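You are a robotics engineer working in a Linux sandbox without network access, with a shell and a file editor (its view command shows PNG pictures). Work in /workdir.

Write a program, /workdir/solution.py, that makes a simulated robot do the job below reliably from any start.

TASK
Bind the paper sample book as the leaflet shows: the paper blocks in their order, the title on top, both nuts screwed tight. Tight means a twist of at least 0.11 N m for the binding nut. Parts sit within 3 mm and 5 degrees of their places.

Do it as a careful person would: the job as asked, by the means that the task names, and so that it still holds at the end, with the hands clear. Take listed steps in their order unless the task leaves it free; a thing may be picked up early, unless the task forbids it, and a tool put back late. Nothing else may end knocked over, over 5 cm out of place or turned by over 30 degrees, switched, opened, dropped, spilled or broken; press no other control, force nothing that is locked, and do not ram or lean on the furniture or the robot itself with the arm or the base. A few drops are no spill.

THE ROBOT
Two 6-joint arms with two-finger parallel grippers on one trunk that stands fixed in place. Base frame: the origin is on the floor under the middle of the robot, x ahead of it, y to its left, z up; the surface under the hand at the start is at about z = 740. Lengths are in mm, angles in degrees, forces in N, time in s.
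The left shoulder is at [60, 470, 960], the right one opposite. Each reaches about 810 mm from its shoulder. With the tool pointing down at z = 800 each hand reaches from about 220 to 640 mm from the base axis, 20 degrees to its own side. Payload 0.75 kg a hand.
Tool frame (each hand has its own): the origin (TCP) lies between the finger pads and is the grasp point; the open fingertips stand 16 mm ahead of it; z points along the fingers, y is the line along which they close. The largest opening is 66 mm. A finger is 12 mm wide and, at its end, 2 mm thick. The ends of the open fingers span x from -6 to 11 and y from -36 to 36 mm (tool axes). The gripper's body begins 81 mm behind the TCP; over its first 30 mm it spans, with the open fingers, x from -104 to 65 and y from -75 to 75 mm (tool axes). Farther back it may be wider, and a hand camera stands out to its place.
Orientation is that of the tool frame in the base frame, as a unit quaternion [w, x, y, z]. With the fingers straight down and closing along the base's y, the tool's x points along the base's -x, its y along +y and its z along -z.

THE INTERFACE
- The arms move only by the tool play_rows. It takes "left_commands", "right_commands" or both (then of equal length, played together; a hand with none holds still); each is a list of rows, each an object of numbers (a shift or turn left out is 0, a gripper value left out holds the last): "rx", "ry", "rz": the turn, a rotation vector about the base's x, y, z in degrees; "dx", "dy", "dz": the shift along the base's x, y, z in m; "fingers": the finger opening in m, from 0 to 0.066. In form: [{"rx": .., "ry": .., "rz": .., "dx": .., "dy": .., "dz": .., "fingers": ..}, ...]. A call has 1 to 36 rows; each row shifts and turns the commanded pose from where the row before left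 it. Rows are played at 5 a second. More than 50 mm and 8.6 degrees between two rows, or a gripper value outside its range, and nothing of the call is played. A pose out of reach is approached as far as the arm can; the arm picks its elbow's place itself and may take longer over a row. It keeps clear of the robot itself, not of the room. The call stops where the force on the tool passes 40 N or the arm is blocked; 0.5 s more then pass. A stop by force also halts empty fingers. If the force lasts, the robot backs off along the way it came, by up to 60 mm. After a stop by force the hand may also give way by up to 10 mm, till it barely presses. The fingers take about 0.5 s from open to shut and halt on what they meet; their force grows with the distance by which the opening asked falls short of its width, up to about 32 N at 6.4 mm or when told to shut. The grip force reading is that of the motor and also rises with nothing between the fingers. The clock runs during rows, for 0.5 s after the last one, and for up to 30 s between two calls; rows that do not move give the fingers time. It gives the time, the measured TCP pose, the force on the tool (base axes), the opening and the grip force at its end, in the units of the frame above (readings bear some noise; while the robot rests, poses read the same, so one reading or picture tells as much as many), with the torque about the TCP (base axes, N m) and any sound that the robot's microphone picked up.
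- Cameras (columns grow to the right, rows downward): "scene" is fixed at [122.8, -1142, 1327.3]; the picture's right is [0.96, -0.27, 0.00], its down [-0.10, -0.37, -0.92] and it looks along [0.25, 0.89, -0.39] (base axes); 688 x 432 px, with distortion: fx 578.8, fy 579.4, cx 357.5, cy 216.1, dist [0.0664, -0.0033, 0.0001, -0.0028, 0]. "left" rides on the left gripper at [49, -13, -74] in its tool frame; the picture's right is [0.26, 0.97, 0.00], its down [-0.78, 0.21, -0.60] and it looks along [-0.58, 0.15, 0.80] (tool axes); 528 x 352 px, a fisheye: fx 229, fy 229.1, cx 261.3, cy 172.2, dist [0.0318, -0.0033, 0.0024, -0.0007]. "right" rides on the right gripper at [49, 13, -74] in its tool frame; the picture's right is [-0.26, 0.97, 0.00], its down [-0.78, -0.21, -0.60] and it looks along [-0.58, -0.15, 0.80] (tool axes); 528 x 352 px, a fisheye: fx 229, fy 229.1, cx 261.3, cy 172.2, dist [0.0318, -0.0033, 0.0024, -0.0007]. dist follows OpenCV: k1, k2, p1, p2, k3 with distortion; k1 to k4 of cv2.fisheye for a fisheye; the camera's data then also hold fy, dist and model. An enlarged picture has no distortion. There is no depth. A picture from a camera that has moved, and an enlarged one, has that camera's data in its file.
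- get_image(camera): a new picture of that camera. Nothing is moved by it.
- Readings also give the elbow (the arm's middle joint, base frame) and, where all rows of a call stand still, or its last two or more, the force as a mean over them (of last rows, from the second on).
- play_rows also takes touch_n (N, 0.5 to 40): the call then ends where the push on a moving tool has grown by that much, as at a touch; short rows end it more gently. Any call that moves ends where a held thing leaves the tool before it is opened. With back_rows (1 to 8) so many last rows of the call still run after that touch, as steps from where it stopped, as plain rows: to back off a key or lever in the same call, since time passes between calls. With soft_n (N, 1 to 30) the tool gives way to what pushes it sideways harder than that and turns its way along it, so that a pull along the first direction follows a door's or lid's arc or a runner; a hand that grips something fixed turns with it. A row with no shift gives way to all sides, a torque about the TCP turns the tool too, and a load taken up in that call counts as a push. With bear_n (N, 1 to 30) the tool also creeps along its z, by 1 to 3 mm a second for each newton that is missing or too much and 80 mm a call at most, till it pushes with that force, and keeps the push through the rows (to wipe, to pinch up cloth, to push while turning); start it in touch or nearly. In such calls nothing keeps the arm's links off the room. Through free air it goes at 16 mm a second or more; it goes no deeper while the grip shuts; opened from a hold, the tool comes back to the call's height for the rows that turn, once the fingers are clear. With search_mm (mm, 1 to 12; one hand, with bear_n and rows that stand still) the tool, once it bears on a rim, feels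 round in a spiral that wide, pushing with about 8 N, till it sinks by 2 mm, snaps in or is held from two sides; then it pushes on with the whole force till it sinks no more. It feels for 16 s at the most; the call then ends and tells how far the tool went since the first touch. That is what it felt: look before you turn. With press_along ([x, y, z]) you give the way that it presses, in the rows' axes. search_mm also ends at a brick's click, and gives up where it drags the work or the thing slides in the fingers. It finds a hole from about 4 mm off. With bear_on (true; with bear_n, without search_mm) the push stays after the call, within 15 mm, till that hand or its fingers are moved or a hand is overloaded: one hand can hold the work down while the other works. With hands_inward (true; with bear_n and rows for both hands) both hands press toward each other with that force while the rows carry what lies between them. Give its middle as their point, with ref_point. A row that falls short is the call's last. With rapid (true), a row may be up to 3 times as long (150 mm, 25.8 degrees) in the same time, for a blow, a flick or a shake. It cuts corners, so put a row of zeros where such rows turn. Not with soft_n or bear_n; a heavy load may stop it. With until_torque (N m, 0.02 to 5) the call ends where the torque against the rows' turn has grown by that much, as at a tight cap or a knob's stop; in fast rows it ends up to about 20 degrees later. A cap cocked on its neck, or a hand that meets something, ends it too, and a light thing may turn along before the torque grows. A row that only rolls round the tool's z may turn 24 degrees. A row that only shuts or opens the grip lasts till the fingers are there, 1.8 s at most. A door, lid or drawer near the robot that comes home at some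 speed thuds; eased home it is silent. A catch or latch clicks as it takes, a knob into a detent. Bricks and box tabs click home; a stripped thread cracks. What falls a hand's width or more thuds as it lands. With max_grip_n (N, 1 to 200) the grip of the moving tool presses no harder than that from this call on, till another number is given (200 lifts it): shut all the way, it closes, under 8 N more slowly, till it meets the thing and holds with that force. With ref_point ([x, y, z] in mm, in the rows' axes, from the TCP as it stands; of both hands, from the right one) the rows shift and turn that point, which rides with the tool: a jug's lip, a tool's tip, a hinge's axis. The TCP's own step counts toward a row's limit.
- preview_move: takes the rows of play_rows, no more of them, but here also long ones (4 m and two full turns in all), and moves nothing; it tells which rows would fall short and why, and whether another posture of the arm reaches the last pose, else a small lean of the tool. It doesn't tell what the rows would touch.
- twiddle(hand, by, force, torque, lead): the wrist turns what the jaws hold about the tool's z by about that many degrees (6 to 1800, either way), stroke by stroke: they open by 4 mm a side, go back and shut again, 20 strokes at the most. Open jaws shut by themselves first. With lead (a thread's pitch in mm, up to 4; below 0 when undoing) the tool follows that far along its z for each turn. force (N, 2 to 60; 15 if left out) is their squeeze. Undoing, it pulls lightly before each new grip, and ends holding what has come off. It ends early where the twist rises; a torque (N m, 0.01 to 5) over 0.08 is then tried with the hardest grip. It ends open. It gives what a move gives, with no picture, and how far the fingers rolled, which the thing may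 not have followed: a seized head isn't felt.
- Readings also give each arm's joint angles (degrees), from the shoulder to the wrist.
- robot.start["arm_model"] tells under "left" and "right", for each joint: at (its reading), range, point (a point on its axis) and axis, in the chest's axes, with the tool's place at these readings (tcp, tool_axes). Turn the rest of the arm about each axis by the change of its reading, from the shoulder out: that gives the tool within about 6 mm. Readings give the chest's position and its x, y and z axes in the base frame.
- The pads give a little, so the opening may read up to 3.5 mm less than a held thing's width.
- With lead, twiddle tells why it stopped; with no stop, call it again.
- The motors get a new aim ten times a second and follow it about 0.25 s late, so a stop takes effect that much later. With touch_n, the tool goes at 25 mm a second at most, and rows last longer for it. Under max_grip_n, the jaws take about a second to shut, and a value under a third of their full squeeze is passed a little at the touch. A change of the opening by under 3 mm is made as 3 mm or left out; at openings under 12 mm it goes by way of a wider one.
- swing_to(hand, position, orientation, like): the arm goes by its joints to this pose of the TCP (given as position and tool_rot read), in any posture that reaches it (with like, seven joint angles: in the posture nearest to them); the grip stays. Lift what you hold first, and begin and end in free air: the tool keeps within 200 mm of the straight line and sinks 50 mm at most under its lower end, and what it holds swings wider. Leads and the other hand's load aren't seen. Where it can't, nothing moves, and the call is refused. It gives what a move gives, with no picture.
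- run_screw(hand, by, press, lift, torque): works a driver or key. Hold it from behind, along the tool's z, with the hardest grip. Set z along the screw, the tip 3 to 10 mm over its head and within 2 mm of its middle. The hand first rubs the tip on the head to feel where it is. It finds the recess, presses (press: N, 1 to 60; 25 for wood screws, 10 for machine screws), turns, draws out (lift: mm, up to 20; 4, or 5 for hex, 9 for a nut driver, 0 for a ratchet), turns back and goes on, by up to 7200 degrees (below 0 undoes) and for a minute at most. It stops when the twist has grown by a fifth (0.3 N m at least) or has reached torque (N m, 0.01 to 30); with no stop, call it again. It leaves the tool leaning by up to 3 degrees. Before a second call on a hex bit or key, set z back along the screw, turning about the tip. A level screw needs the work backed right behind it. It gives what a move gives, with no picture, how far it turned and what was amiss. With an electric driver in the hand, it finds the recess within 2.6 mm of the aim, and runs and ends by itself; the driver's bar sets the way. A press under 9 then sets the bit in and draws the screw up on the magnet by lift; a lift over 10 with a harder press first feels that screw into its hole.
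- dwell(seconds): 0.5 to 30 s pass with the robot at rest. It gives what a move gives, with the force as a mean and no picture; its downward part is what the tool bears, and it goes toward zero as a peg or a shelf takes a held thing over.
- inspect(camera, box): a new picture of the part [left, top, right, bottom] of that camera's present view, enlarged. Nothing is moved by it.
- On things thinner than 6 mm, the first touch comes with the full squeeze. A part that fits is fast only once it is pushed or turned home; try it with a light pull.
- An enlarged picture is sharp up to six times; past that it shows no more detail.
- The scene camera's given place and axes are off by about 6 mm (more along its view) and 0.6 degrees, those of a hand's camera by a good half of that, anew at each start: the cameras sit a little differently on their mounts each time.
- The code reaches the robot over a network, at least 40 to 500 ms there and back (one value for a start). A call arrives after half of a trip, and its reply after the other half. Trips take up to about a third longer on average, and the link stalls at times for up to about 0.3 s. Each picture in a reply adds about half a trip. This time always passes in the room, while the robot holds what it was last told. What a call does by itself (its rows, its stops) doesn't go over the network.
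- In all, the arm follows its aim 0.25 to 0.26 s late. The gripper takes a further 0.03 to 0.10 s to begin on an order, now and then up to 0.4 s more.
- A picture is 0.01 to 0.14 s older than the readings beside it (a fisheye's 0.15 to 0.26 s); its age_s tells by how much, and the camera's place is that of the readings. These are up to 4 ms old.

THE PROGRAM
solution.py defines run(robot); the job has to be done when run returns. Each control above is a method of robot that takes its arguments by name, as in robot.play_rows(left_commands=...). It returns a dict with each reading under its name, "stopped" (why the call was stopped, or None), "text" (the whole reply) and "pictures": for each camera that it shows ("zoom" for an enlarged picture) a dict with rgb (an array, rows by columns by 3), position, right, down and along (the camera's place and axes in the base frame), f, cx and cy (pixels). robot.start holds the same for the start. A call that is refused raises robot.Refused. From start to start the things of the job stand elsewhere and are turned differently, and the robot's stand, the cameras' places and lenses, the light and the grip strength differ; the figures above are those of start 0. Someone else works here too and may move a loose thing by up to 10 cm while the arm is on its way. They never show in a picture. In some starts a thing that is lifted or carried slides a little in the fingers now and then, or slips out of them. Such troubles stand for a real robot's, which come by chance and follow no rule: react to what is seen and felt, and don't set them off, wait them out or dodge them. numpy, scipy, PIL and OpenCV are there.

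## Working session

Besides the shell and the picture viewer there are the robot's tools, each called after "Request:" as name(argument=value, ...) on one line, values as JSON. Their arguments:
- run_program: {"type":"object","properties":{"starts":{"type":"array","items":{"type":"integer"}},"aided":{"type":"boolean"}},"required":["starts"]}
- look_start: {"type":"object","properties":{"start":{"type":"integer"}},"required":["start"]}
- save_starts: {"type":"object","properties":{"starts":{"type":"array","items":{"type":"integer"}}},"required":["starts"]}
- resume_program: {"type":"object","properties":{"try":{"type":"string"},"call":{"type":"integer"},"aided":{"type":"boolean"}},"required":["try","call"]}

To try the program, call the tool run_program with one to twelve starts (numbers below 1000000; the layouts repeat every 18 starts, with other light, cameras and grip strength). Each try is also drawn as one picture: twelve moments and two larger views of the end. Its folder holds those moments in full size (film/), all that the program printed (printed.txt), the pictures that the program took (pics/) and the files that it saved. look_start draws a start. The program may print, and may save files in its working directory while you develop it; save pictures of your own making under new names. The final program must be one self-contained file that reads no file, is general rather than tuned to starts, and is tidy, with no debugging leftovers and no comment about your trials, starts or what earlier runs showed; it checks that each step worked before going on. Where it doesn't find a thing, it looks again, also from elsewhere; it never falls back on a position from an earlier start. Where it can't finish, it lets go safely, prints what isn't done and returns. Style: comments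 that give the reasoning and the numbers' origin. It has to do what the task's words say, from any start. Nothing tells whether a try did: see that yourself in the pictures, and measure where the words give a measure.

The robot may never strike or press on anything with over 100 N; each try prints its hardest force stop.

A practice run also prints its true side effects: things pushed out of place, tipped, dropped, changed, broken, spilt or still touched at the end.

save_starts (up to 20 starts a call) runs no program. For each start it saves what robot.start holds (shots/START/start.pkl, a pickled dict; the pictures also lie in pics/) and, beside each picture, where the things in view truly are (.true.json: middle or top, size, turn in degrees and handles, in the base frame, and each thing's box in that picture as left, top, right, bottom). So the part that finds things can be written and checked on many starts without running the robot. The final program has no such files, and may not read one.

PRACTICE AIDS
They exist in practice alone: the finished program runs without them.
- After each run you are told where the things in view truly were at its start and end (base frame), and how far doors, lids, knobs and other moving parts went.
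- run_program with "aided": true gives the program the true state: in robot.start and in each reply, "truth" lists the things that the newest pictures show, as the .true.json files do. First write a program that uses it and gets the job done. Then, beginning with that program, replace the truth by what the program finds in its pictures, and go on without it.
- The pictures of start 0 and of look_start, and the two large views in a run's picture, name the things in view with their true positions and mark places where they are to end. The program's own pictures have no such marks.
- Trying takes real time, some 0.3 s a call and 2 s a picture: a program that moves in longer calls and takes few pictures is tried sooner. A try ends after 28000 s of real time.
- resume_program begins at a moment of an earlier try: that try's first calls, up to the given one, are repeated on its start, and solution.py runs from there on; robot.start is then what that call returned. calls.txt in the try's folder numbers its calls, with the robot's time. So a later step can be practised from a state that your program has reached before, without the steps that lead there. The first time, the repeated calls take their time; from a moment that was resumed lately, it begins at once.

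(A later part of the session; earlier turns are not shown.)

Request:
run_program(starts=[87,98,90,77,83,84,78,94], aided=false)

```text
start 87: the program crashed; ended at 190 s after 100 calls; force stops 0; side effects: none; picture: runs/058_start87/film.png
truly, at the start (base frame, mm): back cover middle [568.0, 21.0, 768.0], turned 85.0 degrees; blue paper block middle [501.0, -242.0, 760.0], turned -92.0 degrees; green paper block middle [380.0, 333.0, 760.0], turned -89.0 degrees; yellow paper block middle [570.0, 339.0, 760.0], turned -91.0 degrees; pink paper block middle [406.0, -240.0, 760.0], turned -92.0 degrees; white paper block middle [475.0, 336.0, 760.0], turned -88.0 degrees; front cover middle [596.0, -244.0, 757.0], turned -94.0 degrees; binding nut middle [467.0, 238.0, 753.0], turned -166.0 degrees; binding nut middle [632.0, -147.0, 753.0], turned -57.0 degrees; cover board middle [491.0, -232.0, 748.0], turned -91.0 degrees; paper board middle [465.0, 326.0, 748.0], turned -88.0 degrees
truly, at the end (base frame, mm): back cover middle [368.0, -4.0, 768.0], turned -90.0 degrees; blue paper block middle [501.0, -242.0, 760.0], turned -92.0 degrees; green paper block middle [380.0, 333.0, 760.0], turned -89.0 degrees; yellow paper block middle [570.0, 339.0, 760.0], turned -91.0 degrees; pink paper block middle [406.0, -240.0, 760.0], turned -92.0 degrees; white paper block middle [475.0, 336.0, 760.0], turned -88.0 degrees; front cover middle [596.0, -244.0, 757.0], turned -94.0 degrees; binding nut middle [467.0, 238.0, 753.0], turned -166.0 degrees; binding nut middle [632.0, -147.0, 753.0], turned -57.0 degrees; cover board middle [491.0, -232.0, 748.0], turned -91.0 degrees; paper board middle [465.0, 326.0, 748.0], turned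 -88.0 degrees; sample book leaflet middle [797.0, -18.0, 873.0], turned -79.0 degrees
Traceback (most recent call last):
  File "solution.py", line 29, in run
    b.clear_hands()
    ~~~~~~~~~~~~~^^
  File "/workdir/book.py", line 1735, in clear_hands
    with suppress(Trouble, self.robot.Refused):
                           ^^^^^^^^^^^^^^^^^^
AttributeError: 'NoneType' object has no attribute 'Refused'

start 98: the program crashed; ended at 163 s after 75 calls; force stops 0; side effects: none; picture: runs/058_start98/film.png
truly, at the start (base frame, mm): back cover middle [522.0, 68.0, 768.0], turned 104.0 degrees; blue paper block middle [440.0, -204.0, 760.0], turned -94.0 degrees; green paper block middle [356.0, 339.0, 760.0], turned -89.0 degrees; yellow paper block middle [546.0, 343.0, 760.0], turned -92.0 degrees; pink paper block middle [345.0, -198.0, 760.0], turned -95.0 degrees; white paper block middle [451.0, 341.0, 760.0], turned -89.0 degrees; front cover middle [535.0, -210.0, 757.0], turned -97.0 degrees; binding nut middle [298.0, 319.0, 753.0], turned 136.0 degrees; binding nut middle [530.0, -80.0, 753.0], turned -46.0 degrees; cover board middle [431.0, -193.0, 748.0], turned -94.0 degrees; paper board middle [441.0, 331.0, 748.0], turned -89.0 degrees
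truly, at the end (base frame, mm): back cover middle [318.0, 21.0, 768.0], turned -90.0 degrees; blue paper block middle [440.0, -204.0, 760.0], turned -94.0 degrees; green paper block middle [356.0, 339.0, 760.0], turned -89.0 degrees; yellow paper block middle [546.0, 343.0, 760.0], turned -92.0 degrees; pink paper block middle [345.0, -198.0, 760.0], turned -95.0 degrees; white paper block middle [451.0, 341.0, 760.0], turned -89.0 degrees; front cover middle [535.0, -210.0, 757.0], turned -97.0 degrees; binding nut middle [298.0, 319.0, 753.0], turned 136.0 degrees; binding nut middle [530.0, -80.0, 753.0], turned -46.0 degrees; cover board middle [431.0, -193.0, 748.0], turned -94.0 degrees; paper board middle [441.0, 331.0, 748.0], turned -89.0 degrees; sample book leaflet middle [735.0, 11.0, 873.0], turned -93.0 degrees
Traceback (most recent call last):
  File "solution.py", line 29, in run
    b.clear_hands()
    ~~~~~~~~~~~~~^^
  File "/workdir/book.py", line 1735, in clear_hands
    with suppress(Trouble, self.robot.Refused):
                           ^^^^^^^^^^^^^^^^^^
AttributeError: 'NoneType' object has no attribute 'Refused'

start 90: the program crashed; ended at 138 s after 76 calls; force stops 0; side effects: none; picture: runs/058_start90/film.png
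truly, at the start (base frame, mm): back cover middle [468.0, 54.0, 768.0], turned -54.0 degrees; blue paper block middle [399.0, -279.0, 760.0], turned -91.0 degrees; green paper block middle [313.0, 316.0, 760.0], turned -91.0 degrees; yellow paper block middle [503.0, 313.0, 760.0], turned -94.0 degrees; pink paper block middle [304.0, -280.0, 760.0], turned -91.0 degrees; white paper block middle [408.0, 315.0, 760.0], turned -91.0 degrees; front cover middle [494.0, -278.0, 757.0], turned -93.0 degrees; binding nut middle [466.0, 183.0, 753.0], turned 15.0 degrees; binding nut middle [505.0, -172.0, 753.0], turned 172.0 degrees; cover board middle [389.0, -269.0, 748.0], turned -90.0 degrees; paper board middle [398.0, 305.0, 748.0], turned -91.0 degrees; sample book leaflet middle [705.0, 33.0, 873.0], turned -79.0 degrees
truly, at the end (base frame, mm): back cover middle [295.0, 5.0, 768.0], turned -91.0 degrees; blue paper block middle [399.0, -279.0, 760.0], turned -91.0 degrees; green paper block middle [313.0, 316.0, 760.0], turned -91.0 degrees; yellow paper block middle [503.0, 313.0, 760.0], turned -94.0 degrees; pink paper block middle [304.0, -280.0, 760.0], turned -91.0 degrees; white paper block middle [408.0, 315.0, 760.0], turned -91.0 degrees; front cover middle [494.0, -278.0, 757.0], turned -93.0 degrees; binding nut middle [466.0, 183.0, 753.0], turned 15.0 degrees; binding nut middle [505.0, -172.0, 753.0], turned 172.0 degrees; cover board middle [389.0, -269.0, 748.0], turned -90.0 degrees; paper board middle [398.0, 305.0, 748.0], turned -91.0 degrees; sample book leaflet middle [705.0, 33.0, 873.0], turned -79.0 degrees
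Traceback (most recent call last):
  File "solution.py", line 29, in run
    b.clear_hands()
    ~~~~~~~~~~~~~^^
  File "/workdir/book.py", line 1735, in clear_hands
    with suppress(Trouble, self.robot.Refused):
                           ^^^^^^^^^^^^^^^^^^
AttributeError: 'NoneType' object has no attribute 'Refused'

start 77: the program crashed; ended at 190 s after 92 calls; force stops 0; side effects: none; picture: runs/058_start77/film.png
truly, at the start (base frame, mm): back cover middle [599.0, -39.0, 768.0], turned -14.0 degrees; blue paper block middle [540.0, -305.0, 760.0], turned -91.0 degrees; green paper block middle [443.0, 304.0, 760.0], turned -94.0 degrees; yellow paper block middle [633.0, 293.0, 760.0], turned -97.0 degrees; pink paper block middle [445.0, -305.0, 760.0], turned -91.0 degrees; white paper block middle [538.0, 299.0, 760.0], turned -93.0 degrees; front cover middle [635.0, -306.0, 757.0], turned -93.0 degrees; binding nut middle [469.0, 399.0, 753.0], turned -100.0 degrees; binding nut middle [442.0, -191.0, 753.0], turned -158.0 degrees; cover board middle [530.0, -295.0, 748.0], turned -90.0 degrees
truly, at the end (base frame, mm): back cover middle [412.0, -3.0, 768.0], turned -91.0 degrees; blue paper block middle [540.0, -305.0, 760.0], turned -91.0 degrees; green paper block middle [443.0, 304.0, 760.0], turned -94.0 degrees; yellow paper block middle [633.0, 293.0, 760.0], turned -97.0 degrees; pink paper block middle [445.0, -305.0, 760.0], turned -91.0 degrees; white paper block middle [538.0, 299.0, 760.0], turned -93.0 degrees; front cover middle [635.0, -306.0, 757.0], turned -93.0 degrees; binding nut middle [442.0, -191.0, 753.0], turned -158.0 degrees; paper board middle [528.0, 289.0, 748.0], turned -93.0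 degrees; cover board middle [530.0, -295.0, 748.0], turned -90.0 degrees; sample book leaflet middle [833.0, -58.0, 873.0], turned -93.0 degrees
Traceback (most recent call last):
  File "solution.py", line 29, in run
    b.clear_hands()
    ~~~~~~~~~~~~~^^
  File "/workdir/book.py", line 1735, in clear_hands
    with suppress(Trouble, self.robot.Refused):
                           ^^^^^^^^^^^^^^^^^^
AttributeError: 'NoneType' object has no attribute 'Refused'

start 83: the program crashed; ended at 195 s after 98 calls; force stops 0; side effects: none; picture: runs/058_start83/film.png
truly, at the start (base frame, mm): back cover middle [544.0, 170.0, 768.0], turned 121.0 degrees; blue paper block middle [547.0, -208.0, 760.0], turned -86.0 degrees; green paper block middle [432.0, 447.0, 760.0], turned -91.0 degrees; yellow paper block middle [622.0, 446.0, 760.0], turned -94.0 degrees; pink paper block middle [452.0, -217.0, 760.0], turned -86.0 degrees; white paper block middle [527.0, 446.0, 760.0], turned -90.0 degrees; front cover middle [642.0, -199.0, 757.0], turned -88.0 degrees; binding nut middle [638.0, 325.0, 753.0], turned -2.0 degrees; binding nut middle [544.0, -91.0, 753.0], turned 151.0 degrees; cover board middle [536.0, -199.0, 748.0], turned -85.0 degrees
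truly, at the end (base frame, mm): back cover middle [415.0, 1.0, 768.0], turned -90.0 degrees; blue paper block middle [547.0, -208.0, 760.0], turned -86.0 degrees; green paper block middle [432.0, 447.0, 760.0], turned -91.0 degrees; yellow paper block middle [622.0, 446.0, 760.0], turned -94.0 degrees; pink paper block middle [452.0, -217.0, 760.0], turned -86.0 degrees; white paper block middle [527.0, 446.0, 760.0], turned -90.0 degrees; front cover middle [642.0, -199.0, 757.0], turned -88.0 degrees; binding nut middle [638.0, 325.0, 753.0], turned -2.0 degrees; binding nut middle [544.0, -91.0, 753.0], turned 151.0 degrees; cover board middle [536.0, -199.0, 748.0], turned -85.0 degrees; paper board middle [517.0, 436.0, 748.0], turned -90.0 degrees; sample book leaflet middle [845.0, 17.0, 873.0], turned -95.0 degrees
Traceback (most recent call last):
  File "solution.py", line 29, in run
    b.clear_hands()
    ~~~~~~~~~~~~~^^
  File "/workdir/book.py", line 1735, in clear_hands
    with suppress(Trouble, self.robot.Refused):
                           ^^^^^^^^^^^^^^^^^^
AttributeError: 'NoneType' object has no attribute 'Refused'

start 84: the program crashed; ended at 134 s after 75 calls; force stops 0; side effects: none; picture: runs/058_start84/film.png
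truly, at the start (base frame, mm): back cover middle [423.0, 13.0, 768.0], turned -50.0 degrees; blue paper block middle [394.0, -319.0, 760.0], turned -95.0 degrees; green paper block middle [310.0, 309.0, 760.0], turned -91.0 degrees; yellow paper block middle [500.0, 309.0, 760.0], turned -93.0 degrees; pink paper block middle [299.0, -313.0, 760.0], turned -95.0 degrees; white paper block middle [405.0, 309.0, 760.0], turned -90.0 degrees; front cover middle [489.0, -326.0, 757.0], turned -97.0 degrees; binding nut middle [332.0, 406.0, 753.0], turned 110.0 degrees; binding nut middle [491.0, -196.0, 753.0], turned 131.0 degrees; cover board middle [385.0, -309.0, 748.0], turned -94.0 degrees; paper board middle [394.0, 299.0, 748.0], turned -90.0 degrees
truly, at the end (base frame, mm): back cover middle [299.0, -6.0, 768.0], turned -91.0 degrees; blue paper block middle [394.0, -319.0, 760.0], turned -95.0 degrees; green paper block middle [310.0, 309.0, 760.0], turned -91.0 degrees; yellow paper block middle [500.0, 309.0, 760.0], turned -93.0 degrees; pink paper block middle [299.0, -313.0, 760.0], turned -95.0 degrees; white paper block middle [405.0, 309.0, 760.0], turned -90.0 degrees; front cover middle [489.0, -326.0, 757.0], turned -97.0 degrees; binding nut middle [332.0, 406.0, 753.0], turned 110.0 degrees; binding nut middle [491.0, -196.0, 753.0], turned 131.0 degrees; cover board middle [385.0, -309.0, 748.0], turned -94.0 degrees; paper board middle [394.0, 299.0, 748.0], turned -90.0 degrees; sample book leaflet middle [687.0, 125.0, 873.0], turned -97.0 degrees
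Traceback (most recent call last):
  File "solution.py", line 29, in run
    b.clear_hands()
    ~~~~~~~~~~~~~^^
  File "/workdir/book.py", line 1735, in clear_hands
    with suppress(Trouble, self.robot.Refused):
                           ^^^^^^^^^^^^^^^^^^
AttributeError: 'NoneType' object has no attribute 'Refused'

start 78: the program crashed; ended at 140 s after 70 calls; force stops 0; side effects: none; picture: runs/058_start78/film.png
truly, at the start (base frame, mm): back cover middle [402.0, 112.0, 768.0], turned -82.0 degrees; blue paper block middle [380.0, -255.0, 760.0], turned -95.0 degrees; green paper block middle [289.0, 402.0, 760.0], turned -85.0 degrees; yellow paper block middle [478.0, 420.0, 760.0], turned -88.0 degrees; pink paper block middle [285.0, -248.0, 760.0], turned -95.0 degrees; white paper block middle [384.0, 411.0, 760.0], turned -85.0 degrees; front cover middle [475.0, -261.0, 757.0], turned -97.0 degrees; binding nut middle [284.0, 279.0, 753.0], turned 177.0 degrees; binding nut middle [397.0, -115.0, 750.0], turned -171.0 degrees; sample book leaflet middle [658.0, 120.0, 873.0], turned -88.0 degrees; paper board middle [375.0, 400.0, 748.0], turned -84.0 degrees; cover board middle [371.0, -244.0, 748.0], turned -94.0 degrees
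truly, at the end (base frame, mm): back cover middle [293.0, -3.0, 768.0], turned -91.0 degrees; blue paper block middle [380.0, -255.0, 760.0], turned -95.0 degrees; green paper block middle [289.0, 402.0, 760.0], turned -85.0 degrees; yellow paper block middle [478.0, 420.0, 760.0], turned -88.0 degrees; pink paper block middle [285.0, -248.0, 760.0], turned -95.0 degrees; white paper block middle [384.0, 411.0, 760.0], turned -85.0 degrees; front cover middle [475.0, -261.0, 757.0], turned -97.0 degrees; binding nut middle [284.0, 279.0, 753.0], turned 177.0 degrees; binding nut middle [397.0, -115.0, 750.0], turned -171.0 degrees; cover board middle [371.0, -244.0, 748.0], turned -94.0 degrees; sample book leaflet middle [658.0, 120.0, 873.0], turned -88.0 degrees; paper board middle [375.0, 400.0, 748.0], turned -84.0 degrees
Traceback (most recent call last):
  File "solution.py", line 29, in run
    b.clear_hands()
    ~~~~~~~~~~~~~^^
  File "/workdir/book.py", line 1735, in clear_hands
    with suppress(Trouble, self.robot.Refused):
                           ^^^^^^^^^^^^^^^^^^
AttributeError: 'NoneType' object has no attribute 'Refused'

start 94: the program crashed; ended at 135 s after 72 calls; force stops 0; side effects: none; picture: runs/058_start94/film.png
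truly, at the start (base frame, mm): back cover middle [412.0, 30.0, 768.0], turned -102.0 degrees; blue paper block middle [399.0, -279.0, 760.0], turned -90.0 degrees; green paper block middle [305.0, 299.0, 760.0], turned -84.0 degrees; yellow paper block middle [494.0, 319.0, 760.0], turned -87.0 degrees; pink paper block middle [304.0, -281.0, 760.0], turned -90.0 degrees; white paper block middle [399.0, 309.0, 760.0], turned -84.0 degrees; front cover middle [494.0, -277.0, 757.0], turned -92.0 degrees; binding nut middle [479.0, 193.0, 753.0], turned 4.0 degrees; binding nut middle [330.0, -154.0, 753.0], turned 28.0 degrees; cover board middle [389.0, -269.0, 748.0], turned -89.0 degrees; paper board middle [390.0, 298.0, 748.0], turned -84.0 degrees; sample book leaflet middle [701.0, -46.0, 873.0], turned -82.0 degrees
truly, at the end (base frame, mm): back cover middle [302.0, -2.0, 768.0], turned -90.0 degrees; blue paper block middle [399.0, -279.0, 760.0], turned -90.0 degrees; green paper block middle [305.0, 299.0, 760.0], turned -84.0 degrees; yellow paper block middle [494.0, 319.0, 760.0], turned -87.0 degrees; pink paper block middle [304.0, -281.0, 760.0], turned -90.0 degrees; white paper block middle [399.0, 309.0, 760.0], turned -84.0 degrees; front cover middle [494.0, -277.0, 757.0], turned -92.0 degrees; binding nut middle [479.0, 193.0, 753.0], turned 4.0 degrees; binding nut middle [330.0, -154.0, 753.0], turned 28.0 degrees; cover board middle [389.0, -269.0, 748.0], turned -89.0 degrees; paper board middle [390.0, 298.0, 748.0], turned -84.0 degrees; sample book leaflet middle [701.0, -46.0, 873.0], turned -82.0 degrees
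Traceback (most recent call last):
  File "solution.py", line 29, in run
    b.clear_hands()
    ~~~~~~~~~~~~~^^
  File "/workdir/book.py", line 1735, in clear_hands
    with suppress(Trouble, self.robot.Refused):
                           ^^^^^^^^^^^^^^^^^^
AttributeError: 'NoneType' object has no attribute 'Refused'
```

```bash
cd /workdir && ls && cat drv_probe.py | tail -80 && wc -l src/*.py
```

```text
__pycache__
an1.py
an10.py
an11.py
an12.py
an13.py
an14.py
an2.py
an3.py
an4.py
an5.py
an6.py
an7.py
an8.py
an9.py
book.py
build.py
col.py
colblobs.pkl
colrows.pkl
d1.py
d10.py
d11.py
d12.py
d13.py
d14.py
d15.py
d16.py
d17.py
d18.py
d19.py
d2.py
d20.py
d21.py
d22.py
d23.py
d24.py
d25.py
d26.py
d27.py
d28.py
d29.py
d3.py
d30.py
d31.py
d32.py
d33.py
d34.py
d35.py
d36.py
d37.py
d38.py
d39.py
d4.py
d40.py
d41.py
d42.py
d43.py
d44.py
d45.py
d46.py
d47.py
d48.py
d49.py
d5.py
d50.py
d51.py
d52.py
d53.py
d54.py
d55.py
d56.py
d57.py
d58.py
d6.py
d60.py
d61.py
d62.py
d63.py
d64.py
d65.py
d66.py
d67.py
d7.py
d70.py
d71.py
d72.py
d73.py
d8.py
d9.py
dbg.py
dev.py
drv_catch.py
drv_drop.py
drv_full.py
drv_layers.py
drv_probe.py
drv_twist.py
ed.py
final.py
final_solution.py
final_v1.py
final_v2.py
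kin.py
mont.py
mounts.pkl
nl.sh
obs.pkl
pics
plot.py
runs
sheet.py
shots
smoke.py
solution.py
src
src_ctx3
src_ctx5
src_ctx6
src_ctx7
src_ctx8
src_ctx9
start0
t.py
view
vis.py
import sys,traceback,io,time,os; sys.path.insert(0,'/workdir')
from dbg import *
class Done(Exception): pass
def run(robot):
  n=int(os.getcwd().split('start')[-1])
  out=sys.stdout; sys.stdout=open('out.txt','w',buffering=1); t0=time.time(); robot=Count(robot); end='OK'
  b=Job(robot)
  close=Arm.close_on
  def close_on(arm,thing,width):
      if width>50 and n not in (87,98) and not (n==90 and 'blue' in thing.name):
          view=arm.look(carry(thing.pose,thing.corners()*1.1))
          fit=Fit(view,thing.pose,thing.outline,(4,4,3,5,5,3),4)
          print('  PRE',thing.name,'share %.2f vis %.2f'%(fit.share,fit.visible.mean()),'change',to_vector(inv(thing.pose)@fit.pose),'side %.1f'%(inv(arm.tool())@fit.pose)[1,3],'pic',len(LOG)-1)
      return close(arm,thing,width)
  Arm.close_on=close_on
  low=Arm.lower
  def lower(arm,*a):
      r=low(arm,*a)
      if TAG[0].startswith('nut'): print('   low %.1f'%r,' '.join('%.1f/%.1f/%.1f'%t[:3] for t in arm.trace),'tool',arm.tool()[:3,3],'F',arm.reply[arm.side+'_wrist_force'],'lagch',arm.lag_change[:,1:3].ravel())
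      return r
  Arm.lower=lower
  def stroke(*a): raise Done()
  b.stroke=stroke
  try:
    for k,(name,step) in enumerate(b.steps()[:8 if n in (87,98) else 7]):
        TAG[0]='nut%d'%(k-7) if k>6 else name.split()[2]; print('==',name,calls(),'pic',len(LOG),'real %.0f'%(time.time()-t0)); step(); save(b,'s%d'%k)
  except Done: pass
  except Exception as e: traceback.print_exc(file=sys.stdout); end='FAIL %s: %r'%(name,e)
  b.clear_hands()
  print('END',end,calls(),'real %.0f'%(time.time()-t0)); dump(); sys.stdout=out; print(end)
   92 src/a_geom.py
  189 src/b_view.py
  323 src/c_arm.py
  241 src/d_parts.py
  183 src/e_bench.py
  358 src/f_bind.py
  309 src/g_nuts.py
   65 src/h_run.py
 1760 total
```

```bash
cd /workdir && cat src/g_nuts.py
```

```text
# ---------------------------------------------------------------- the nuts

# A nut in the tool frame: by the axis that the hand rolls about (the pads begin just behind it),
# its underside a little ahead of the fingertips.
NUT_HELD = shift(1.3, 0, TIP_Z - 3.7) @ DOWN
NUT_WIDTH, NUT_OPENING = 20., 34.
# How far the hand leans at a nut. Past 35 degrees, or 45 toward the camera, its body comes down to the boards.
LEANS, WIDE_LEANS = range(-30, 31, 5), range(-45, 36, 5)
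STROKE = (45., 165.)    # the last joint's angles between which the hand keeps clear of the other one
TIGHT = .11             # N m
SNUG = .045             # twice the twist of a nut that runs free


def post_of(arm):
    return int(arm.sign > 0)


class Fastener(Binder):
    """Screws the nuts on. Each arm does the post on its own side while the other holds the book."""

    def choose_shelves(self):
        """For each arm a clear place to put a nut down: on its board, between the two nearest parts."""
        self.shelves = {}
        for arm in self.arms:
            places = [part.pose[:2, 3] for part in self.layers]
            places.sort(key=lambda place: np.linalg.norm(place - arm.shoulder[:2]))
            self.shelves[arm] = (*np.mean(places[:2], 0), BOARD)

    def find_nut(self, nut, since=0):
        known = len(self.surveys)

        def recognise(view):
            places = [blob.centre for blob in nut.spot(view)]
            if len(self.surveys) > known and view is self.surveys[-1][1]:       # the hand is there now
                for place in places:
                    nut.pose = shift(*place, BOARD + nut.top)
                    if self.sight(self.busy, nut):
                        return nut.pose, []
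            return None, places
        nut.on_book, nut.floor = False, BOARD
        nut.pose = self.search(nut, recognise, since)

    def nut_on_book(self, arm, nut):
        """Looks for the nut on top of the book. Returns its place in the book's frame, or None."""
        book = self.book
        self.view_book(arm)
        view = arm.look(carry(book.pose, book.corners() * (1.15, 1.3, 1)))
        nut.on_book, nut.floor = True, book.pose[2, 3] + book.top
        for fit in filter(None, (nut.measure(view, blob) for blob in nut.spot(view))):
            place = carry(inv(book.pose), fit.pose[:3, 3])
            done = [np.linalg.norm(place[:2] - hole) < 12 for hole in HOLES[book.nuts]]
            print('  on book', place, '%.2f' % fit.share)
            if place[2] > book.top - 5 and not any(done):
                nut.pose = fit.pose
                return place

    def trace_nut(self, nut, near_book):
        """Finds where the nut is now, and notes whether that is on its post, the right way up."""
        post = post_of(nut.arm)
        place = self.nut_on_book(nut.arm, nut) if near_book else None
        if place is None:
            self.find_nut(nut, len(self.surveys))
        else:
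            self.book.nuts[post] = bool(np.linalg.norm(place[:2] - HOLES[post]) < 7 and upset_of(nut.pose) < 1)

    @staticmethod
    def nut_grips(arm, nut):
        """The poses at which this arm can take the nut across its rim, as nearly from its top as may be."""
        flat, grips = tilt_of(nut.pose) < 1, []
        facing = np.degrees(np.arctan2(nut.pose[1, 2], nut.pose[0, 2]))
        for yaw, lean in product(facing + np.arange(0, 360, 30), WIDE_LEANS if upset_of(nut.pose) > 110 else LEANS):
            grip = lying(*nut.pose[:3, 3], yaw) @ turn(y=-lean) @ inv(NUT_HELD)
            if lean or not flat:    # in the middle of the pads, their lower corner off the ground
                grip = shift(z=flat * 4 * np.sin(np.radians(abs(lean)))) @ grip @ shift(x=NUT_HELD[0, 3] - PAD_X)
            if arm.stretch(grip) < REACH - 8 and arm.can_reach(grip, grip @ shift(z=-40)):
                crosswise = abs(grip[:3, 1] @ nut.pose[:3, 2])      # such a grip has to twist it straight
                grips.append((upset_of(inv(nut.pose) @ grip @ DOWN) + 200 * crosswise, grip))
        least = min((askew for askew, grip in grips), default=0)
        best = [grip for askew, grip in grips if askew < least + 3]
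        return sorted(best, key=lambda grip: abs(arm.joints_for(grip)[5]))

    def pick_nut(self, arm, nut, attempt):
        """Each attempt comes at it with the hand turned another way. Tells whether it holds the nut."""
        grips, before = self.nut_grips(arm, nut), nut.pose
        grip = grips[3 * attempt % len(grips)]
        self.go(arm, self.leaned(arm, grip @ shift(z=-40 - 12 * (attempt % 3))))
        arm.fingers(NUT_OPENING + 4)
        if not self.sight(arm, nut) or tilt_of(inv(before) @ nut.pose) > 15 or not self.nut_grips(arm, nut):
            return False
        print('  nut', nut.pose[:3, 3], nut.pose[:3, 2], 'moved', nut.pose[:3, 3] - before[:3, 3])
        grip = min(self.nut_grips(arm, nut), key=lambda other: abs(difference(other, grip)[3:]).sum())
        for height in (24, 12, 0):
            arm.move(grip @ shift(z=-height), 8)
        print('  nut miss', difference(grip, arm.tool()), 'lean %.0f' % tilt_of(grip))
        if arm.tool()[2, 3] - grip[2, 3] < 4.5 and arm.close_on(nut, NUT_WIDTH):
            self.lift(arm, 15)
            return True
        self.withdraw(arm, NUT_OPENING + 4, 30)

    def lay_flat(self, arm, place):
        """Puts the nut down there, its top as nearly up as the hand can; the rest of the way it tips by
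        itself. One that lay upside down gets no farther than onto its rim, and needs a second go."""
        held, plans = arm.held, []
        for yaw, lean in product(range(0, 360, 30), WIDE_LEANS if held[2, 2] > 0 else range(-35, 31, 5)):
            T = lying(*place, yaw) @ turn(y=-lean) @ DOWN @ shift(*-held[:3, 3])
            tilt = np.radians(tilt_of(T @ held))
            T = shift(z=5 * np.cos(tilt) + 9.5 * np.sin(tilt)) @ T      # its lowest edge is on the ground
            if arm.stretch(T) < REACH - 15 and arm.can_reach(T, self.leaned(arm, shift(z=30) @ T)):
                plans.append((upset_of(T @ held) + abs(lean) / 10 + abs(arm.joints_for(T) - arm.q)[5] / 50, T))
        if not plans:
            raise Trouble('there is no place to put the nut down')
        T = min(plans, key=lambda plan: plan[0])[1]
        print('  lay tilt %.0f lean %.0f' % (upset_of(T @ held), tilt_of(T)))
        arm.load.up = (T @ held)[:3, 2]
        self.go(arm, self.raised(arm, T, 30), LOW_TRAVEL)
        self.set_down(arm, T @ held, 1)
        self.withdraw(arm, NUT_OPENING + 4, 30)

    def aim_nut(self, arm):
        """Holds the nut beside its post, so that one picture shows both. Tells whether it did."""
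        book, nut, hole = self.book, arm.load, HOLES[post_of(arm)]
        for back in (18, 24):
            tip = book.pose @ shift(*hole, POST_TOP) @ inward(arm)
            self.go(arm, lying(*tip[:3, 3], yaw_of(tip)) @ shift(-back, 0, 12) @ inv(NUT_HELD), LOW_TRAVEL - 6)
            around = carry(tip, [(x, y, -10) for x, y in product((-25, 25), repeat=2)])
            view = arm.look(np.vstack([carry(arm.tool() @ arm.held, nut.corners()), around]), at_load=True)
            fit = max((Fit(view, arm.tool() @ shift(x, 0, z) @ arm.held, nut.outline, (3, 3, 3, 8, 8, .1), 2.5)
                       for x, z in product((0, -3, 3), (0, 4))), key=lambda fit: fit.share + fit.clarity)
            print('  held', carry(inv(arm.tool()), fit.pose[:3, 3]), 'tilt %.1f share %.2f %.2f' % (tilt_of(inv(arm.tool()) @ fit.pose), fit.share, fit.clarity))
            if fit.share < .8:
                continue
            arm.held = inv(arm.tool()) @ fit.pose
            view.hide(fit.pose, nut.corners())
            for x, y in product((0, -7, 7), repeat=2):
                rough = Fit(view, book.pose @ shift(x, y), book.outline, (5, 5, 2, .5, .5, 4), 4)
                post = Fit(view, rough.pose @ shift(*hole), lambda eye: post_outline(eye, (0, 0), book.top),
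                           (1, 1, .3, .2, .2, .1), 1.2)
                if rough.share > .75 and post.share > .8 and post.visible.mean() > .7:
                    print('  rough', to_vector(inv(book.pose) @ rough.pose), '%.2f' % rough.share, 'post', to_vector(inv(rough.pose @ shift(*hole)) @ post.pose)[:3], '%.2f' % post.share)
                    book.pose = post.pose @ shift(*-hole)
                    return True
            print('  no post')

    def set_nut_on(self, arm):
        """Slips the nut over its post's tip and lets go. Tells whether it has."""
        for _ in range(6):
            if not self.aim_nut(arm) or tilt_of(inv(arm.held)) > 15:
                return False
            mouth = arm.held @ shift(z=-arm.load.top)
            gate = lying(*carry(self.book.pose, (*HOLES[post_of(arm)], POST_TOP)), yaw_of(arm.tool() @ mouth))
            arm.move(shift(z=7) @ gate @ inv(mouth), 10)
            depth = arm.lower(gate, mouth, .5, 7)
            print('  nut depth %.1f' % depth, ' '.join('%.0f/%.1f' % t[:2] for t in arm.trace), 'push %.1f' % arm.trace[-1][2])
            if depth > 2.8:     # it slides on by 4.6 mm before the thread begins
                self.withdraw(arm, NUT_OPENING, 30)
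                return True
            self.lift(arm, 14)

    def bring_nut(self, arm, nut):
        """Gets the nut onto this arm's post. One that it cannot take upright is first laid flat near by."""
        book = self.book
        for attempt in range(12):
            if book.nuts[post_of(arm)]:
                return
            self.check_book(arm)
            taker = arm if self.nut_grips(arm, nut) else arm.other
            if not self.nut_grips(taker, nut):
                raise Trouble('a nut is out of reach')
            near_book = False
            try:
                if not self.pick_nut(taker, nut, attempt):
                    near_book = nut.on_book
                elif taker is not arm:      # both arms reach the table just beyond the book
                    self.lay_flat(taker, (*carry(book.pose, (0, 75, 0))[:2], TABLE))
                elif tilt_of(arm.held) > 3:
                    self.lay_flat(arm, self.shelves[arm])
                elif self.set_nut_on(arm):
                    near_book = True
                else:
                    self.lay_flat(arm, self.shelves[arm])
                    book.seen_by = None
            except Slipped:
                near_book = True
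            self.trace_nut(nut, near_book)
        raise Trouble('a nut cannot be set on its post')

    def hold_book(self, arm):
        """Grips the book across its width at this arm's end, the hand leaned out of the other's way.
        Unheld, it would turn with the nut from about 0.06 N m on."""
        book = self.book
        for _ in range(4):
            book.seen_by = None
            self.check_book(arm)
            grip = book.pose @ shift(z=book.top - 11) @ inward(arm) @ shift(x=-46) @ pinch(42)
            self.go(arm, shift(z=45) @ grip)
            for height in (28, 17, 0):
                arm.move(shift(z=height) @ grip, 8)
            print('  hold', difference(grip, arm.tool())[:3])
            if arm.tool()[2, 3] - grip[2, 3] < 5:
                arm.fingers(0)
                if abs(arm.opening - 2 * book.half[1]) < 5:
                    return
            self.withdraw(arm, OPEN, 45)
        raise Trouble('the book cannot be held')

    def reach_round(self, arm, nut, start):
        """Sees to it that the open fingers stand round the nut, their tips just off the cover."""
        for attempt in range(8):
            if not self.sight(arm, nut, 0) and not self.sight(arm, nut, 0, 45):
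                raise Trouble('the nut is not to be seen on its post')
            seat = np.r_[nut.pose[:2, 3], min(nut.pose[2, 3], nut.floor + nut.top)]
            miss = carry(inv(arm.tool() @ NUT_HELD), seat)
            print('  round', nut.pose[:3, 3] - (0, 0, nut.floor + nut.top), 'miss', miss)
            if arm.anchored and (abs(miss) < np.array([2.5, 3, 2.2]) + attempt / 4).all():
                return
            goal = lying(*seat, yaw_of(arm.tool(np.r_[arm.q[:5], start]))) @ inv(NUT_HELD)
            if not arm.anchored:
                self.lift(arm, 40, 15)
                arm.anchor()
            arm.move(shift(z=max(14, arm.tool()[2, 3] - goal[2, 3] - 8)) @ goal, 10)
            arm.move(shift(z=9) @ goal, 10)
            arm.lower(shift(z=4) @ goal, np.eye(4), .8, 3)
        raise Trouble('the fingers cannot be set round the nut')

    @staticmethod
    def stroke(arm, start, end, gently):
        """One turn of the wrist and back; a gentle one goes in four parts, and ends early at a tight
        nut. Returns the twist that it met last, or None if it lost the nut."""
        def twist():
            return arm.reply[arm.side + '_wrist_torque'][2]
        way, opening = np.sign(end - start), 0
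        for mark in np.linspace(start, end, 5)[1 if gently else 4:]:
            stopped, twists, opening = arm.roll(mark - 12 * way, opening), [twist()], None
            if gently or twists[0] > SNUG - .01:        # a reading scatters by 0.018 N m, so five are taken
                for angle in mark - way * np.array([9, 6, 3, 0]):
                    stopped = stopped or arm.roll(angle)
                    twists.append(twist())
            print(' %.3f/%d' % (np.mean(twists), len(twists)), end='')
            if stopped or np.mean(twists) >= TIGHT:
                break
        holds = abs(arm.opening - NUT_WIDTH) < 3
        print(' g%.0f,' % arm.reply[arm.side + '_gripper_force'] if gently else ',', end='')
        arm.fingers(NUT_OPENING) if stopped else arm.roll(start, NUT_OPENING)
        return np.mean(twists) if holds and not stopped else None

    def tighten(self, arm, nut):
        """Screws the nut down, and tells whether it took the thread. Only the last joint moves, so the
        nut keeps to its axis by itself.

        The twist grows to about 0.09 N m over the last half turn. Then the nut stops dead and the
        pads slide on it, at 0.12 to 0.19 N m by the strength of the grip. That rolls it out of
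        them, so the last strokes are short, and the fingers are set anew for each.
        """
        start, end = STROKE[::-arm.sign]
        yaw = yaw_of(self.book.pose @ inward(arm))
        self.hold_book(arm.other)
        self.travel(arm, lying(*nut.pose[:3, 3], yaw) @ shift(z=28) @ inv(NUT_HELD))
        arm.roll(start, NUT_OPENING)
        twist, snug, proofs, hard, idle = None, False, 0, 0, 0
        for count in range(60):     # the thread takes some 22 strokes
            if twist is None or twist > SNUG or snug or count % 6 == 0:
                self.reach_round(arm, nut, start)
                seated = nut.pose[2, 3] < nut.floor + nut.top + 2.5
                snug = seated and (snug if twist is None else twist > SNUG)
            twist = self.stroke(arm, start, end, snug)
            met = twist if seated and twist is not None else 0
            # Friction in the wrist can add 0.03 N m to a reading. So a twist just over the mark counts
            # as tight only when it has lasted for more strokes than that last half turn takes.
            proofs += 3 if met >= TIGHT + .03 else 1 if met >= TIGHT else 0
            hard += met > .085
            idle += seated and twist is not None and twist < SNUG
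            loose = idle > 16 and not hard      # 12 strokes at most bring it from there to the cover
            if met >= TIGHT and proofs >= 7 or hard > 16 or loose:
                break
        print('\n  proofs', proofs)
        for each in (arm, arm.other):
            self.withdraw(each, min(OPEN, each.opening + 10), 45)
            self.park(each)
        self.busy, self.book.seen_by = None, None
        if proofs:
            print(f'The {arm.side} nut is screwed down; the last twist read {met:.2f} N m.')
        elif not loose:         # the other nut can be done all the same
            self.undone.append(f'tightening the {arm.side} nut to {TIGHT} N m')
        return not loose

    def add_nut(self, nut):
        book = self.book
        if nut.arm is None:
            self.find_nut(nut)
            nut.arm = min((arm for arm in self.arms if not book.nuts[post_of(arm)]),
                          key=lambda arm: np.linalg.norm(arm.shoulder - nut.pose[:3, 3]))
        arm, post = nut.arm, post_of(nut.arm)
        self.check_book(arm)
        if book.nuts[post]:     # the work on it was broken off, so it may have come off again
            book.nuts[post] = False
            self.trace_nut(nut, True)
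        over_post = book.pose @ shift(*HOLES[post], POST_TOP + 12) @ inv(NUT_HELD)
        if arm.stretch(over_post) > REACH - 10 or book.pose[0, 3] < NEAREST_SITE - 20:
            self.place_book(self.site, (6, 6, 6))
        for _ in range(3):
            self.bring_nut(arm, nut)
            if self.tighten(arm, nut):
                return
            self.check_book(arm)
            book.nuts[post] = False
            nut.pose, nut.up = nut.pose @ DOWN, np.array([0., 0., -1.])     # it has to be turned over
        raise Trouble('a nut does not take the thread')
```

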